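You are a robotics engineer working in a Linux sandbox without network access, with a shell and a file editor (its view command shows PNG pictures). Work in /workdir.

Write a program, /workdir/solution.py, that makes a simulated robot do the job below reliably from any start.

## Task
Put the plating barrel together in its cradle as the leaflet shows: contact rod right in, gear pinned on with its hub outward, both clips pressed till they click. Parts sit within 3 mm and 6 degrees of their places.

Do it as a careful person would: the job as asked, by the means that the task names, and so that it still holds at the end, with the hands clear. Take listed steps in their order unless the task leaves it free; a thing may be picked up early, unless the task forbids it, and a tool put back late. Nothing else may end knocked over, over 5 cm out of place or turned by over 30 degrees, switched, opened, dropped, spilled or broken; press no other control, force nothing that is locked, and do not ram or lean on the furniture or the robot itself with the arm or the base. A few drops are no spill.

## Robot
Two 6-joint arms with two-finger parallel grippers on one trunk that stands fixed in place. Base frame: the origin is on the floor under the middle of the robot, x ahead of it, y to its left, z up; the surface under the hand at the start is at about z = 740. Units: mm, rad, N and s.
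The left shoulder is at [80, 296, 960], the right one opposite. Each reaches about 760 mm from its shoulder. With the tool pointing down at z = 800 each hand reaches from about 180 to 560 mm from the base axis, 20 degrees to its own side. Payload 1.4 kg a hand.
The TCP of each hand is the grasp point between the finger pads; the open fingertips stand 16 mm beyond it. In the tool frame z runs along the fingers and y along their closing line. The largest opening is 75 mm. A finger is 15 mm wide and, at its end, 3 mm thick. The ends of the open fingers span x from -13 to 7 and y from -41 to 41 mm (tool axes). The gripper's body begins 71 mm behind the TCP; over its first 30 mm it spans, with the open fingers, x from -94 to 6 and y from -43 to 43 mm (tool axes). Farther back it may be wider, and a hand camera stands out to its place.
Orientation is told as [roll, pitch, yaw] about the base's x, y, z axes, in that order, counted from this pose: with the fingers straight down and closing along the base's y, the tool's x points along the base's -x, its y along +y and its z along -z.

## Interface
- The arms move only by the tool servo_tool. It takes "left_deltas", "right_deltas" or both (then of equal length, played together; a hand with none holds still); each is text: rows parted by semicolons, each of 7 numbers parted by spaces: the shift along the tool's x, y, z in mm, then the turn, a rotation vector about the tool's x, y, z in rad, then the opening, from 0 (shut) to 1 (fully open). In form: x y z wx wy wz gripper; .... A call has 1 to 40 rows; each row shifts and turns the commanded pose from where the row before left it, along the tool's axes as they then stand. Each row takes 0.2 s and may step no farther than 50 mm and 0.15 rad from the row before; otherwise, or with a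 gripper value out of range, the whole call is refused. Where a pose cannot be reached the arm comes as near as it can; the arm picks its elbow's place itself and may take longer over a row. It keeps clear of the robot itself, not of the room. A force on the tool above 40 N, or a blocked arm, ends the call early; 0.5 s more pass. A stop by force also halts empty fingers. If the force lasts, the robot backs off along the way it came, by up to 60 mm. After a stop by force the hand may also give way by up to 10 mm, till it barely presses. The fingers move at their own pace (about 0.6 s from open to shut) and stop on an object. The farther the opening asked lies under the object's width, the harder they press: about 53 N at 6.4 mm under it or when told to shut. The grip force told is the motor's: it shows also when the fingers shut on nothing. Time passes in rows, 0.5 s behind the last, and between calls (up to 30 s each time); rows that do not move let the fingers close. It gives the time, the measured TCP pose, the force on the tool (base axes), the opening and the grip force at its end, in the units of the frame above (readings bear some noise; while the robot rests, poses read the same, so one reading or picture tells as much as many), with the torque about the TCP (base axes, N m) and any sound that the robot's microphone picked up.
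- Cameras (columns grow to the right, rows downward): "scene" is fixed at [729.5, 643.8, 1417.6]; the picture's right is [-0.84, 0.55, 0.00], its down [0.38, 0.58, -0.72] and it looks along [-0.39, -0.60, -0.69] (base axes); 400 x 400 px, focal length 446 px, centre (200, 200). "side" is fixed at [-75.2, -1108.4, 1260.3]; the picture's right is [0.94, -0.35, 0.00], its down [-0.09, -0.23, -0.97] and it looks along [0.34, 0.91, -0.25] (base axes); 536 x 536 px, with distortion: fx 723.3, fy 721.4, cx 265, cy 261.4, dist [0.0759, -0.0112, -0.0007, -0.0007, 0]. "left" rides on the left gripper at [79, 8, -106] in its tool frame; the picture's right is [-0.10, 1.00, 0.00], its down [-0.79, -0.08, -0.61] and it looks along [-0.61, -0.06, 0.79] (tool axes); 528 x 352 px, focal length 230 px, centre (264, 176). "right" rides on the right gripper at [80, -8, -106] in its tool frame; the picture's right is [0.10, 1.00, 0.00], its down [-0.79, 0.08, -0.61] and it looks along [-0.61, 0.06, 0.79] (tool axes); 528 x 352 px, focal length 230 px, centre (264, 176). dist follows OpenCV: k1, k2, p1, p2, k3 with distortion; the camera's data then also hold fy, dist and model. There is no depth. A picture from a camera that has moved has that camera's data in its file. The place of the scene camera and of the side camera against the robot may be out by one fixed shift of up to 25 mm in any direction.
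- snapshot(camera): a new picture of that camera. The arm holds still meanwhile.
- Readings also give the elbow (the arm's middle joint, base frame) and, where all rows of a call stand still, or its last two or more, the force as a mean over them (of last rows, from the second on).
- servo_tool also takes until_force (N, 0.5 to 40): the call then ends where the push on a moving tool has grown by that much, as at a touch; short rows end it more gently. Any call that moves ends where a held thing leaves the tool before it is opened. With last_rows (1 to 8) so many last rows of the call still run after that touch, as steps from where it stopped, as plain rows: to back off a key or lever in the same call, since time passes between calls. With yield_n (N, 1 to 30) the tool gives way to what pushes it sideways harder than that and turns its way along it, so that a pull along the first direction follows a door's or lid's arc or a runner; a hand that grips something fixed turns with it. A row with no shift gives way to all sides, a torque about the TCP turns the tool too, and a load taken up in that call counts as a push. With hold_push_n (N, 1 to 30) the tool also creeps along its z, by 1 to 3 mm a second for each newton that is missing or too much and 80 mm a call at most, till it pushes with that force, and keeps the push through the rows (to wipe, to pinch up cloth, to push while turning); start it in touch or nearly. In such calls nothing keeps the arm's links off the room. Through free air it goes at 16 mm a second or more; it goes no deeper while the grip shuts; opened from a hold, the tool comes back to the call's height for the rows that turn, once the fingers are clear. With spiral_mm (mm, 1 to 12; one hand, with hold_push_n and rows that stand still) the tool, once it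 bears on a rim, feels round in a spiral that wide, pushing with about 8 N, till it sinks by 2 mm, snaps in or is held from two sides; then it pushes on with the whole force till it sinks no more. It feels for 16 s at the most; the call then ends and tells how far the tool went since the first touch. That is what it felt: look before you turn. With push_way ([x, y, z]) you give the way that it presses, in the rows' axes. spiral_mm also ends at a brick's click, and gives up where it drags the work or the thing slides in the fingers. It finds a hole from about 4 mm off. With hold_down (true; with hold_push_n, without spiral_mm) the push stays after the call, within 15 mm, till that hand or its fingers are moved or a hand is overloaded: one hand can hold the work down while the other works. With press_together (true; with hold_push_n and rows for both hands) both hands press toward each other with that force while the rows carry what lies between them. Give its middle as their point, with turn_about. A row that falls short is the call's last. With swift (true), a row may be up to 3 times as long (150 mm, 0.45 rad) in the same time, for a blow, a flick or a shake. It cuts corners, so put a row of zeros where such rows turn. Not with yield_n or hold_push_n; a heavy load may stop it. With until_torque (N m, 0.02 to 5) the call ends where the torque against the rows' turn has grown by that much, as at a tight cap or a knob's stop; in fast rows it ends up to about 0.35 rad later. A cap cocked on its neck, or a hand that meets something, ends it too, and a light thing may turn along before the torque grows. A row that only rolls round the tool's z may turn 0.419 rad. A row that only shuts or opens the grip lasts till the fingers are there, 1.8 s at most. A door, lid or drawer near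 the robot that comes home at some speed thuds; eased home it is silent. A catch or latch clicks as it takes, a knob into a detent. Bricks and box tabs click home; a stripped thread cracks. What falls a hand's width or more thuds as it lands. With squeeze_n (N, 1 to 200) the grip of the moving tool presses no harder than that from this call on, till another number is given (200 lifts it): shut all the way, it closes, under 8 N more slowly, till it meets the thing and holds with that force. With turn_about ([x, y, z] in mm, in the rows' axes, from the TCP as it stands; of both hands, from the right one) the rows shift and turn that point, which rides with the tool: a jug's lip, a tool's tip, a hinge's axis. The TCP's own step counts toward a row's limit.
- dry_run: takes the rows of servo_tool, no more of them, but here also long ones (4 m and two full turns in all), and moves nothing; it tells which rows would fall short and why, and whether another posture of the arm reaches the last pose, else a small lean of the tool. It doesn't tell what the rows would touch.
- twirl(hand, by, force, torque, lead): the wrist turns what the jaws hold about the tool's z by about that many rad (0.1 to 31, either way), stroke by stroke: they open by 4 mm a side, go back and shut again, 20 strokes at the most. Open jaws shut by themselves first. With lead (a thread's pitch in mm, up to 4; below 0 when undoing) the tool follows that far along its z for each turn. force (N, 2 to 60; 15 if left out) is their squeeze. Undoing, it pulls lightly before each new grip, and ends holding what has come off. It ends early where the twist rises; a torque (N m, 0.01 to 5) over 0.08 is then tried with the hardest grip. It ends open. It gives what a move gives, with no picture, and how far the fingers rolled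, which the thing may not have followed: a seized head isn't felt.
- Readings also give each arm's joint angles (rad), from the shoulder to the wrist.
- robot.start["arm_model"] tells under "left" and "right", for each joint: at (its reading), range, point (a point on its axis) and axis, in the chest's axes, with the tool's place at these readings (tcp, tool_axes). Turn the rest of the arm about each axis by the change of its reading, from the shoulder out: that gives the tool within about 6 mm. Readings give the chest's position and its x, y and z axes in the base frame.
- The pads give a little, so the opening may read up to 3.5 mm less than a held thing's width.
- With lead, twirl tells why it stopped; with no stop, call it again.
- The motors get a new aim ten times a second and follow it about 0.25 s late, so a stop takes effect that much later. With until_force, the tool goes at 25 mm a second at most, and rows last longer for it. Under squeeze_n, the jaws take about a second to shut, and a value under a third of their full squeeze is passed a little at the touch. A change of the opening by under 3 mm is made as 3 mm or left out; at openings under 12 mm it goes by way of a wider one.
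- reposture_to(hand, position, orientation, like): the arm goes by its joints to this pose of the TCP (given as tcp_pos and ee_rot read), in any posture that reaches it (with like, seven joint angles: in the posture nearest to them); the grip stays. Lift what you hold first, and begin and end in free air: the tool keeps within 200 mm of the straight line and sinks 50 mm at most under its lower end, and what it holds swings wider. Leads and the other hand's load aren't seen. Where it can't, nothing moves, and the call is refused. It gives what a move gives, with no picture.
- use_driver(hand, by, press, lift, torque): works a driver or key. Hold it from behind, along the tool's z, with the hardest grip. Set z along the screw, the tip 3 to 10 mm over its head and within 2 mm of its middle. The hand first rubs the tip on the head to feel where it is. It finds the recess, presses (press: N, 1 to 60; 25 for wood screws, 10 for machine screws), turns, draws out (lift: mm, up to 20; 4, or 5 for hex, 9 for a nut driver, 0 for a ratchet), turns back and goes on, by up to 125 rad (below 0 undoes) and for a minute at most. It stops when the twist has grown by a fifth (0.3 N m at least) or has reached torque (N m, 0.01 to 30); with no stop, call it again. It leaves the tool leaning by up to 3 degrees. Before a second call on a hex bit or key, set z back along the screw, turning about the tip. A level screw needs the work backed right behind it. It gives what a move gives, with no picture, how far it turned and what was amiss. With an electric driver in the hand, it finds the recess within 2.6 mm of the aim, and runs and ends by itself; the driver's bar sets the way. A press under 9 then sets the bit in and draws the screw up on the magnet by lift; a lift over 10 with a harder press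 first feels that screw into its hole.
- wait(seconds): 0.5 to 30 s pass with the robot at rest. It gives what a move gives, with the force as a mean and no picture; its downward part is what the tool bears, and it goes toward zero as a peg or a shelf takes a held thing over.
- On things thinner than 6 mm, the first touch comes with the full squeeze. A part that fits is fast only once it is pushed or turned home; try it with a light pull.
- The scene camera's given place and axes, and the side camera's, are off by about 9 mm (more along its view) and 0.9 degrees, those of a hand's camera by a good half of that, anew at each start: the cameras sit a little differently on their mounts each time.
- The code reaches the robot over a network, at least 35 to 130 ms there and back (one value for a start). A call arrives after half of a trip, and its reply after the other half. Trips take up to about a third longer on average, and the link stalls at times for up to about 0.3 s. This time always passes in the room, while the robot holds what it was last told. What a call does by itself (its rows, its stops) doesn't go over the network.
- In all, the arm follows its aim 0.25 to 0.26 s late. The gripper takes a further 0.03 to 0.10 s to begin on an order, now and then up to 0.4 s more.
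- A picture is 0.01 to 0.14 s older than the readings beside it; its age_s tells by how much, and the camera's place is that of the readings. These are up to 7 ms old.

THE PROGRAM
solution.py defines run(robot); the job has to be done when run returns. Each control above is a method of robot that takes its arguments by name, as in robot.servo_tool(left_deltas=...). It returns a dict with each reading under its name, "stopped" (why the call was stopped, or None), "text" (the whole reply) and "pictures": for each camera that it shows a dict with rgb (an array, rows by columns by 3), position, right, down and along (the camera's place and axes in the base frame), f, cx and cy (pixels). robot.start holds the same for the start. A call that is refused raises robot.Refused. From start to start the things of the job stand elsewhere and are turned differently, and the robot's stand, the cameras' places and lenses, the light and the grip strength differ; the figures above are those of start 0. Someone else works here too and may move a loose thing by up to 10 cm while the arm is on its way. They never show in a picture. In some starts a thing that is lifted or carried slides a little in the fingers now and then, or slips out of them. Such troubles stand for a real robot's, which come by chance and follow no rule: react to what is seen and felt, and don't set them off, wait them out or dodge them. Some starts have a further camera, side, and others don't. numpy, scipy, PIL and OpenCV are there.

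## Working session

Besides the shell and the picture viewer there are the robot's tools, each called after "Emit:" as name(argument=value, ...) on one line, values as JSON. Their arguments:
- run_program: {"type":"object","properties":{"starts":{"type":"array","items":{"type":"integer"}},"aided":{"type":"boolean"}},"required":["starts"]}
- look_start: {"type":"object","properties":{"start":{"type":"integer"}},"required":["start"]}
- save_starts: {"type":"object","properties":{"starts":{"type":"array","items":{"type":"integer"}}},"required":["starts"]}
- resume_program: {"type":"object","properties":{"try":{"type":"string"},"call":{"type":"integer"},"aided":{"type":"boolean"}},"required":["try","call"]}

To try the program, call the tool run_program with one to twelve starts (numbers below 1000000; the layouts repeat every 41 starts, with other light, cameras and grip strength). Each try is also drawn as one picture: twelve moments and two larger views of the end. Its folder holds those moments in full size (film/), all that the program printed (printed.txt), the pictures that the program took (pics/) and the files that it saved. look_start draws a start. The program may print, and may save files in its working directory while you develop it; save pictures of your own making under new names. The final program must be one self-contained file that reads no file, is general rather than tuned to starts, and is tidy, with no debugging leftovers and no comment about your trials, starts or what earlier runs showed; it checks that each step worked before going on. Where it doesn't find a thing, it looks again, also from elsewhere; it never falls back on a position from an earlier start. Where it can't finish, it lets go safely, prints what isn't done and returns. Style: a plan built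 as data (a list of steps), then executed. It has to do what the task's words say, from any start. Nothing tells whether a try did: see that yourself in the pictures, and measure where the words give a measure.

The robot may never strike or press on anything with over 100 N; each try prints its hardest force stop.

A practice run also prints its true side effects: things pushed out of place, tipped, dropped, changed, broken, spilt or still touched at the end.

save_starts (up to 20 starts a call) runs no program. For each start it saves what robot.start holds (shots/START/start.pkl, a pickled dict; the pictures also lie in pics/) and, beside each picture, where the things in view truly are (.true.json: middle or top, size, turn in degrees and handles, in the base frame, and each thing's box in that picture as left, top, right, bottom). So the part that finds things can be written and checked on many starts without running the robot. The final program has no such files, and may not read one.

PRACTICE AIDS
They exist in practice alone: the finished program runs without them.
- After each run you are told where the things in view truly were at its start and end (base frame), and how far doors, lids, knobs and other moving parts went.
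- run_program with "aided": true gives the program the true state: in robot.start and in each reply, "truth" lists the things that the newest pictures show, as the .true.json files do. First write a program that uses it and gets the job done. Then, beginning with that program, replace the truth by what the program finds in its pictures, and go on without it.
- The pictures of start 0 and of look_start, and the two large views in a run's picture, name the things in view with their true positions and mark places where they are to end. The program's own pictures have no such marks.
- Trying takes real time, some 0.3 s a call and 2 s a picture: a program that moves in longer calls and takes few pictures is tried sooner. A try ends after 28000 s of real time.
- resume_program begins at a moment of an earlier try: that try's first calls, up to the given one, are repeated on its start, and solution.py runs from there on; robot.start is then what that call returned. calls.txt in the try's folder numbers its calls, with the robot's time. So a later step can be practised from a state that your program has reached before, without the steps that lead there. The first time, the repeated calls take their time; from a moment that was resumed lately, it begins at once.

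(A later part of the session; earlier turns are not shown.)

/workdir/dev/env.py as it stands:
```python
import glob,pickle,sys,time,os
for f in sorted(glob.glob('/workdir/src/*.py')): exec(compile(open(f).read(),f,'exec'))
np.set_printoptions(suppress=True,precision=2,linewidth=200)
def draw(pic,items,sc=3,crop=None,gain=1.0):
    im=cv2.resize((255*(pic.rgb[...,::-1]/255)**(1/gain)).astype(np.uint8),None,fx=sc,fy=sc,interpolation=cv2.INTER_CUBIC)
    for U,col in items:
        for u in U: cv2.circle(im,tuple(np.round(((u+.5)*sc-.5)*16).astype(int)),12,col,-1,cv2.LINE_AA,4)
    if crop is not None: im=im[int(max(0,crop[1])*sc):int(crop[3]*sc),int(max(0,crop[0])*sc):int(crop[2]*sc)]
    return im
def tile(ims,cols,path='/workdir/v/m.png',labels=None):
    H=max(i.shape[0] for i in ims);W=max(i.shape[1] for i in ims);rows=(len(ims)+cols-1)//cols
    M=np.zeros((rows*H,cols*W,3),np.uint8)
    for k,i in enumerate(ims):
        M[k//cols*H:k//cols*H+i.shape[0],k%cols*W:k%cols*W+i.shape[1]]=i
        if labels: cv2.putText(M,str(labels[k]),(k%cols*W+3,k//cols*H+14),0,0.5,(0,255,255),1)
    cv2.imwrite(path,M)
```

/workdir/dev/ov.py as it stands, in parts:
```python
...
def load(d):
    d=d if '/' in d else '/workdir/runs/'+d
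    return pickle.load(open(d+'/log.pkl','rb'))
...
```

```bash
cd /workdir && cut -c1-330 runs/015_start22/trace.txt | head -70
```

```text
 46  132s survey cpu 23 drum [448.8 149.4 808.0] leaflet True [161 -25] q [0.66 0.66 0.54 0.49 0.53 0.47 0.57 0.48 0.45 0.37 0.64 0.45 0.47 0.61] cast ['[0.09 0.19]', '[0.09 0.19]']
 46  132s    baffle 0.60 [-120 129 -22] [ 0.1 -0.1  0.5]
 46  132s    contact rod 0.35 [100 171 -53] [ 0.2 -2.4 -0.4]
 46  132s    gear 0.56 [-100 -247 -59] [-2.8  2.   0.1]
 46  132s    pin 0.50 [100 -85 -62] [-2.   0.6  0.4]
 46  132s    door 0.32 [-116 3 -56] [-0.9  0.3 -0.9]
 46  132s    clip 0.61 [-39 -165 -53] [-2.9  1.7  0.3]
 46  132s    clip 0.52 [33 -188 -53] [-3.6  2.1  0.5]
 46  132s STEP 0 baffle into its slot
 49  147s locate baffle 0.59 [-121 129 -22] [-0.7 -0.5  0.7]
 49  147s choose left direct merit 2.4 width 4 lean 18 spot cpu 27
 51  153s  pregrasp q 0.57 [-4.2 -0.8 0.0][-0.2 0.1 1.6] [3.5 0.3 0.7]
 58  161s  lower -0.2 miss [-0.6 0.6 0.2] F [0 -1 1]
 59  162s  grip 0 -> 3.1
 63  170s   move 102:101.6[-1.5 -0.2]F-3 x2 aside [0.0 0.0 0.0] trim [2.0 -0.1 1.1]
 64  170s  drum 0.58/261  mouth [0.1 0.4 0.5] [0.1 -0.0 0.0]
 66  177s  drum 0.56/163  mouth [-1.8 2.5 0.2] [0.2 0.1 0.6]
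 68  182s  drum 0.40/174  mouth [-3.1 0.5 -1.9] [-0.3 0.1 0.3]
 69  189s  watch 0.64/97[0.2 -0.9 0.3] 0.61/117[-0.1 -1.0 0.0] tip [-4.0 0.0 0.8] turn [-0.1 -0.0 0.2]
 74  194s   move 94:93.1[0.1 0.3]F-0 x5 aside [0.0 0.0 0.0] trim [3.3 0.6 -1.7]
 79  199s  advance True 91:92.6[0.9 -0.0]F2 89:89.4[-0.3 -0.5]F1 86:86.3[-0.2 0.5]F2 84:83.9[0.5 0.8]F1 81:81.8[0.9 1.5]F6
 81  203s   move 82:81.8[1.3 0.0]F-0 x2 aside [0.0 0.0 0.0] trim [2.0 0.3 -1.6]
 83  206s   move 82:81.8[1.6 -3.7]F4 x2 aside [0.0 0.0 0.0] trim [1.2 1.7 -1.0]
 84  206s  drum 0.55/274  mouth [0.0 2.2 -0.1] [0.0 -0.1 -0.9]
 88  210s   move 80:79.6[1.5 -3.8]F-1 x4 aside [0.0 0.0 0.0] trim [-1.3 9.0 0.9]
 92  214s  advance False 78:79.3[1.3 -4.0]F1 75:78.6[1.1 -4.2]F-0 72:76.6[0.9 -4.1]F1 70:75.6[0.9 -4.1]F5
 94  217s   move 82:82.4[1.0 -4.5]F-2 x2 aside [0.0 2.4 0.0] trim [-3.6 9.0 0.9]
 99  222s  advance False 79:81.7[0.7 -4.8]F2 77:80.2[0.6 -5.0]F2 74:78.1[0.7 -5.8]F2 72:76.0[0.7 -5.8]F5 69:75.4[0.8 -6.1]F4
101  224s   move 81:84.4[-0.4 4.4]F-2 x2 aside [0.0 -2.4 0.0] trim [-4.7 5.5 0.9]
116  239s  advance False 79:83.1[-1.2 4.9]F1 76:79.6[-0.9 3.2]F2 74:77.9[-0.7 3.1]F1 71:76.1[-0.8 2.0]F2 69:73.4[-0.7 1.7]F1 66:70.6[-0.6 1.1]F1 64:68.5[-0.9 0.8]F2 56:60.2[-0.8 0.9]F2 .. 24:28.7[-0.9 0.9]F2 16:20.9[-1.1 0.3]F1 8:11.5[-1.0 0.4]F2 0:7.4[-1.2 0.3]F9
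118  241s   move 13:15.7[-2.3 -0.3]F-1 x2 aside [2.4 0.0 0.0] trim [-0.9 -1.0 1.1]
120  243s  advance False 5:8.8[-3.3 -0.4]F4 1:7.9[-1.9 -0.1]F10
122  246s   move 13:13.7[1.6 -1.1]F-1 x2 aside [-2.4 0.0 0.0] trim [-1.5 0.4 1.1]
124  248s  advance False 5:8.8[1.9 -1.1]F1 1:7.6[1.8 -0.2]F11
126  251s   move 82:81.7[-0.5 -0.0]F-2 x2 aside [0.0 0.0 0.0] trim [-1.1 1.1 2.4]
127  251s  drum 0.19/280  mouth [0.0 0.0 0.0] [0.0 0.0 0.0]
131  256s   move 80:80.9[-1.1 0.1]F-1 x4 aside [0.0 0.0 0.0] trim [1.5 -0.6 -0.3]
135  260s  advance False 78:79.2[-1.5 0.1]F4 75:77.7[-1.2 0.5]F4 72:74.8[-1.1 -0.1]F6 70:74.2[-0.6 1.0]F7
137  262s   move 80:79.4[2.1 -1.9]F-0 x2 aside [0.0 2.4 0.0] trim [1.6 0.4 -0.3]
142  267s  advance False 78:78.3[2.1 -2.1]F1 75:76.4[2.1 -2.0]F1 73:74.3[2.1 -1.5]F4 70:73.1[1.8 -1.2]F8 68:72.3[1.8 -0.9]F6
144  269s   move 78:80.2[-0.1 1.8]F-2 x2 aside [0.0 -2.4 0.0] trim [-2.6 2.9 -0.3]
147  272s  advance False 76:78.9[-0.1 1.7]F1 73:76.8[-0.4 1.5]F3 71:74.8[-0.0 1.8]F8
149  274s   move 78:80.2[-0.5 0.9]F-2 x2 aside [2.4 0.0 0.0] trim [-1.7 0.5 -0.3]
153  278s  advance False 76:78.4[-1.6 -0.1]F1 73:76.5[-1.3 -0.0]F2 71:75.2[-0.8 0.6]F4 68:74.0[-1.0 0.1]F8
155  281s   move 78:76.1[0.6 -0.1]F-1 x2 aside [-2.4 0.0 0.0] trim [-2.0 1.5 -0.3]
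158  284s  advance False 76:75.6[0.7 0.2]F1 73:75.1[0.7 0.1]F4 71:74.3[0.8 0.5]F8
160  286s   move 78:79.0[-1.8 -0.1]F-2 x2 aside [2.4 2.4 0.0] trim [-1.8 1.2 -0.3]
164  290s  advance False 76:77.5[-1.6 -0.2]F-2 73:76.5[-1.9 -1.1]F2 71:74.4[-1.5 0.1]F4 68:72.4[-1.3 0.2]F9
166  292s   move 78:76.2[1.0 0.2]F-0 x2 aside [-2.4 -2.4 0.0] trim [-0.5 1.2 -0.3]
170  296s  advance False 76:75.5[0.5 0.9]F1 73:74.6[0.5 1.0]F4 71:74.1[0.4 1.1]F5 68:73.2[0.4 0.8]F11
172  298s   move 78:77.1[1.7 -0.8]F-1 x2 aside [-2.4 2.4 0.0] trim [-1.8 0.6 -0.3]
176  302s  advance False 76:76.5[1.5 -0.8]F2 73:75.1[1.3 -0.9]F4 71:74.3[1.3 -1.0]F3 68:73.7[0.9 -1.9]F3
178  305s   move 78:80.6[-3.1 1.1]F-2 x2 aside [2.4 -2.4 0.0] trim [-1.8 1.1 -0.3]
181  308s  advance False 76:79.2[-3.3 1.3]F1 73:76.7[-3.1 1.6]F2 71:74.9[-2.6 2.2]F7
183  310s   move 82:80.7[0.9 0.1]F-3 x2 aside [0.0 0.0 0.0] trim [1.0 -0.7 0.7]
184  310s  drum 0.14/287  mouth [0.0 0.0 0.0] [0.0 0.0 0.0]
187  314s   move 80:80.7[0.2 -0.0]F0 x3 aside [0.0 0.0 0.0] trim [0.1 0.0 0.2]
192  318s  advance False 78:78.3[0.1 -0.2]F0 75:76.6[0.4 0.3]F3 72:75.1[0.2 0.1]F5 70:74.5[-0.1 -0.5]F2 68:73.6[0.1 -0.1]F8
194  321s   move 80:80.0[0.3 -1.1]F-1 x2 aside [0.0 2.4 0.0] trim [-0.0 0.8 0.2]
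199  326s  advance False 77:78.8[0.3 -0.4]F2 75:77.7[-0.1 -0.7]F0 72:76.0[0.1 -0.6]F2 70:74.3[-0.4 -0.6]F4 67:72.6[-0.0 -0.4]F7
201  328s   move 79:80.9[0.4 1.7]F-2 x2 aside [0.0 -2.4 0.0] trim [-0.2 0.5 0.2]
204  331s  advance False 76:79.9[0.2 1.7]F2 74:77.8[-0.1 1.3]F2 71:76.2[-0.1 1.4]F5
205  332s   move 79:80.8[0.0 0.0]F-2 x1 aside [2.4 0.0 0.0] trim [-0.2 -1.2 0.2]
208  335s  advance False 76:79.9[-0.7 0.5]F1 74:77.2[-0.3 0.5]F1 71:75.6[-0.3 0.1]F6
210  337s   move 79:79.3[1.6 0.1]F1 x2 aside [-2.4 0.0 0.0] trim [-2.0 -0.6 0.2]
214  341s  advance False 76:77.1[1.1 -0.8]F1 74:76.3[1.2 -0.5]F2 71:75.1[1.0 -0.6]F4 69:74.2[1.2 -0.4]F6
216  343s   move 79:80.7[-2.0 -0.9]F-1 x2 aside [2.4 2.4 0.0] trim [-2.1 1.3 0.2]
221  348s  advance False 76:79.2[-2.3 -0.8]F2 74:77.4[-1.9 -0.8]F2 71:75.2[-1.6 0.1]F1 69:73.7[-2.2 -1.3]F3 66:72.0[-1.7 0.1]F9
223  351s   move 78:78.3[2.5 2.1]F1 x2 aside [-2.4 -2.4 0.0] trim [-0.0 1.0 0.2]
226  354s  advance False 76:77.1[2.4 2.2]F3 73:76.4[2.3 1.8]F4 71:75.3[2.0 1.6]F5
```

View /workdir/runs/015_start22/film.png

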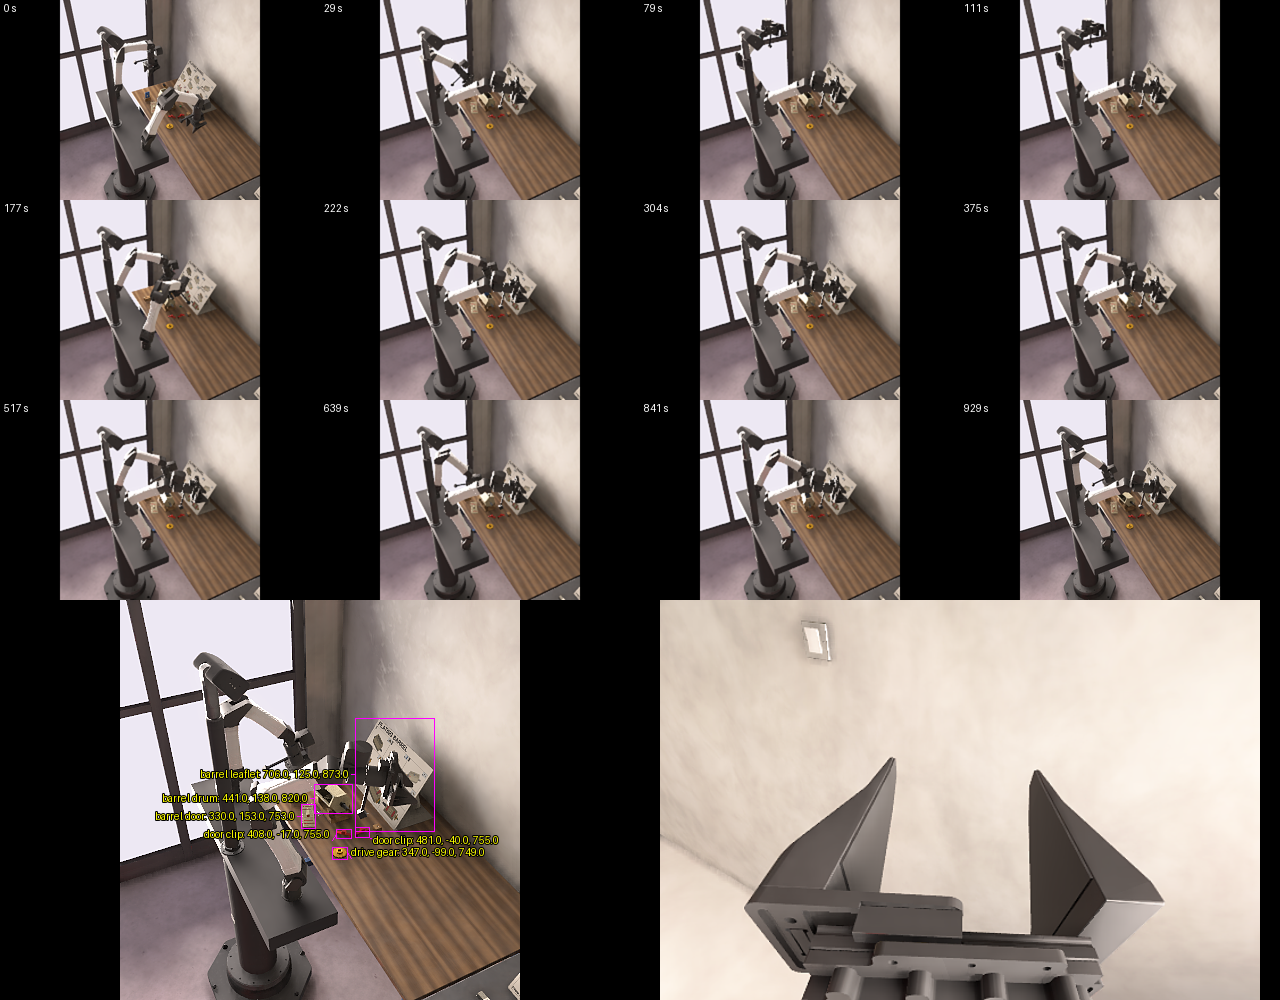

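```bash
cd /workdir && export OMP_NUM_THREADS=1 && cat dev/ov.py && grep -n "drum\|watch\|TROUBLE\|put away\|locate\|choose" runs/015_start22/trace.txt | cut -c1-200 | head -70
```

```text
# usage: ov.py rundir  idx [idx...]   (log indexes of pictures, or tag:NAME[:from[:count]])
import sys;exec(open('/workdir/dev/env.py').read())
def load(d):
    d=d if '/' in d else '/workdir/runs/'+d
    return pickle.load(open(d+'/log.pkl','rb'))
COL=dict(locate=(0,255,0),pregrasp=(0,255,0),held=(0,255,0),drum=(255,0,255),door=(255,255,0),watch=(0,255,0),inspect=(0,255,0))
if __name__=='__main__':
    L=load(sys.argv[1]);snaps={n['pic']:n for n in L['notes'] if n.get('tag')=='snap'};ids=[];sc=None;size=None;raw=False;cols=None
    for a in sys.argv[2:]:
        if a.startswith('tag:'):
            p=a.split(':');x=sorted({n['pic'] for n in L['notes'] if n.get('tag')==p[1]});f=int(p[2]) if len(p)>2 else 0;ids+=[i for i in x if i>=f][:int(p[3]) if len(p)>3 else 99]
        elif a.startswith('w'): size=int(a[1:])
        elif a.startswith('c'): cols=int(a[1:])
        elif a=='raw': raw=True
        else: ids.append(max(i for i in snaps if i<=int(a)))
    ims=[];lab=[];cols=cols or (2 if len(ids)<=4 else 3)
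    for i in ids:
        pic=Picture(L['log'][i][2]['pictures'][snaps[i]['hand']]);N=[n for n in L['notes'] if n.get('pic')==i and 'px' in n]
        items=[] if raw else [(n['px'],COL.get(n['tag'],(0,255,0))) for n in N];crop=None;W=528
        if size and N:
            main=[n for n in N if n['tag']!='drum'] or N;c=(main[-1]['px'].min(0)+main[-1]['px'].max(0))/2 if len(main[-1]['px']) else np.array([264,176]);W=size
            x0=int(np.clip(c[0]-size/2,0,528-size));h=min(352,int(size*.8));y0=int(np.clip(c[1]-h/2,0,352-h));crop=(x0,y0,x0+size,y0+h)
        ims.append(draw(pic,items,1500/cols/W,crop,1.3));lab.append('%d %s '%(i,snaps[i]['hand'])+' '.join('%s %.2f'%(n['tag'],n['q']) for n in N))
    tile(ims,cols,labels=lab)
1: 46  132s survey cpu 23 drum [448.8 149.4 808.0] leaflet True [161 -25] q [0.66 0.66 0.54 0.49 0.53 0.47 0.57 0.48 0.45 0.37 0.64 0.45 0.47 0.61] cast ['[0.09 0.19]', '[0.09 0.19]']
10: 49  147s locate baffle 0.59 [-121 129 -22] [-0.7 -0.5  0.7]
11: 49  147s choose left direct merit 2.4 width 4 lean 18 spot cpu 27
16: 64  170s  drum 0.58/261  mouth [0.1 0.4 0.5] [0.1 -0.0 0.0]
17: 66  177s  drum 0.56/163  mouth [-1.8 2.5 0.2] [0.2 0.1 0.6]
18: 68  182s  drum 0.40/174  mouth [-3.1 0.5 -1.9] [-0.3 0.1 0.3]
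19: 69  189s  watch 0.64/97[0.2 -0.9 0.3] 0.61/117[-0.1 -1.0 0.0] tip [-4.0 0.0 0.8] turn [-0.1 -0.0 0.2]
24: 84  206s  drum 0.55/274  mouth [0.0 2.2 -0.1] [0.0 -0.1 -0.9]
36:127  251s  drum 0.19/280  mouth [0.0 0.0 0.0] [0.0 0.0 0.0]
56:184  310s  drum 0.14/287  mouth [0.0 0.0 0.0] [0.0 0.0 0.0]
83:258  387s TROUBLE Trouble('the baffle would not go in')
84:260  390s put away
87:273  410s locate baffle 0.41 [-128 134 -20] [-3.5  2.8  1.9]
88:273  410s choose left direct merit 2.5 width 4 lean 17 spot cpu 34
93:288  434s  drum 0.21/267  mouth [0.0 0.0 0.0] [0.0 0.0 0.0]
94:290  442s  drum 0.19/121  mouth [0.0 0.0 0.0] [0.0 0.0 0.0]
95:292  449s  drum 0.12/224  mouth [0.0 0.0 0.0] [0.0 0.0 0.0]
96:293  456s  watch 0.60/86[0.2 -0.9 0.4] 0.29/76[-0.5 -0.8 0.2] tip [3.1 2.8 -2.6] turn [1.3 -0.6 1.7]
103:314  478s  drum 0.23/285  mouth [0.0 0.0 0.0] [0.0 0.0 0.0]
115:342  507s  drum 0.09/286  mouth [0.0 0.0 0.0] [0.0 0.0 0.0]
135:389  556s  drum 0.08/285  mouth [0.0 0.0 0.0] [0.0 0.0 0.0]
162:448  618s TROUBLE Trouble('the baffle would not go in')
163:450  621s put away
166:463  639s locate baffle 0.59 [-123 129 -18] [-4.1 -0.9  5.2]
167:463  639s choose left direct merit 2.4 width 4 lean 17 spot cpu 42
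172:478  663s  drum 0.14/226  mouth [0.0 0.0 0.0] [0.0 0.0 0.0]
173:480  670s  drum 0.09/133  mouth [0.0 0.0 0.0] [0.0 0.0 0.0]
174:483  687s  drum 0.11/282  mouth [0.0 0.0 0.0] [0.0 0.0 0.0]
175:484  693s  watch 0.79/109[0.3 -0.9 0.4] 0.16/49[-0.6 -0.8 0.2] tip [-3.9 3.7 6.3] turn [-0.1 -0.4 -0.9]
180:499  710s  drum 0.14/294  mouth [0.0 0.0 0.0] [0.0 0.0 0.0]
192:533  746s  drum 0.08/295  mouth [0.0 0.0 0.0] [0.0 0.0 0.0]
212:591  806s  drum 0.09/267  mouth [0.0 0.0 0.0] [0.0 0.0 0.0]
239:656  875s TROUBLE Trouble('the baffle would not go in')
240:658  879s put away
241:661  886s TROUBLE Trouble('the left arm stopped short (stopped in row 2 (left hand): the force on the tool passed its limit at 43 N (the readings are from after the stop); the commanded pose is no
242:663  888s put away
243:665  892s TROUBLE Trouble('the left arm stopped short (stopped in row 5 (left hand): the force on the tool passed its limit at 51 N (the readings are from after the stop); the commanded pose is no
244:667  895s put away
245:670  899s TROUBLE Trouble('the left arm stopped short (stopped in row 2 (left hand): the force on the tool passed its limit at 56 N (the readings are from after the stop); the commanded pose is no
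246:672  902s put away
247:674  906s TROUBLE Trouble('the left arm stopped short (stopped in row 5 (left hand): the force on the tool passed its limit at 52 N (the readings are from after the stop); the commanded pose is no
248:676  909s put away
249:679  913s TROUBLE Trouble('the left arm stopped short (stopped in row 2 (left hand): the force on the tool passed its limit at 47 N (the readings are from after the stop); the commanded pose is no
250:681  916s put away
251:683  920s TROUBLE Trouble('the left arm stopped short (stopped in row 5 (left hand): the force on the tool passed its limit at 53 N (the readings are from after the stop); the commanded pose is no
252:685  922s put away
253:688  927s TROUBLE Trouble('the left arm stopped short (stopped in row 2 (left hand): the force on the tool passed its limit at 55 N (the readings are from after the stop); the commanded pose is no
```

```bash
cd /workdir && export OMP_NUM_THREADS=1 && python dev/ov.py 015_start22 63 65 67 83 126 183 c2 && python - <<'E'
import pickle
L=pickle.load(open('/workdir/runs/015_start22/log.pkl','rb'))
for i,(n,kw,r) in enumerate(L['log']):
    if n=='snapshot' and 60<i<320:
        print(i,[(t['name'],t['centre'],t.get('yaw'),t.get('tilt')) for t in r.get('truth',[]) if 'drum' in t['name'] or 'baffle' in t['name']])
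E
```

```text
63 [('baffle plate', [440.0, 147.0, 913.0], -163.0, 90), ('barrel drum', [445.0, 137.0, 814.0], -90.0, 0)]
65 [('baffle plate', [440.0, 147.0, 914.0], -149.0, 90), ('barrel drum', [445.0, 137.0, 814.0], -90.0, 0)]
67 [('baffle plate', [440.0, 147.0, 914.0], -141.0, 90), ('barrel drum', [445.0, 137.0, 814.0], -90.0, 0)]
83 [('baffle plate', [445.0, 144.0, 893.0], -63.0, 89), ('barrel drum', [445.0, 137.0, 814.0], -91.0, 0)]
126 [('baffle plate', [443.0, 149.0, 892.0], -25.0, 90), ('barrel drum', [443.0, 132.0, 824.0], -91.0, 7)]
183 [('baffle plate', [445.0, 147.0, 891.0], 35.0, 90), ('barrel drum', [445.0, 131.0, 824.0], -90.0, 7)]
272 [('baffle plate', [321.0, 282.0, 786.0], -90.0, 87), ('barrel drum', [444.0, 131.0, 824.0], -90.0, 7)]
274 [('baffle plate', [321.0, 282.0, 786.0], -90.0, 87), ('barrel drum', [444.0, 131.0, 824.0], -90.0, 7)]
287 [('baffle plate', [448.0, 152.0, 910.0], 45.0, 90), ('barrel drum', [444.0, 131.0, 824.0], -90.0, 7)]
289 [('baffle plate', [448.0, 152.0, 911.0], 36.0, 90), ('barrel drum', [444.0, 131.0, 824.0], -90.0, 7)]
291 [('baffle plate', [449.0, 152.0, 911.0], 28.0, 90), ('barrel drum', [444.0, 131.0, 824.0], -90.0, 7)]
313 [('baffle plate', [444.0, 156.0, 895.0], -123.0, 89), ('barrel drum', [440.0, 135.0, 824.0], -95.0, 7)]
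```

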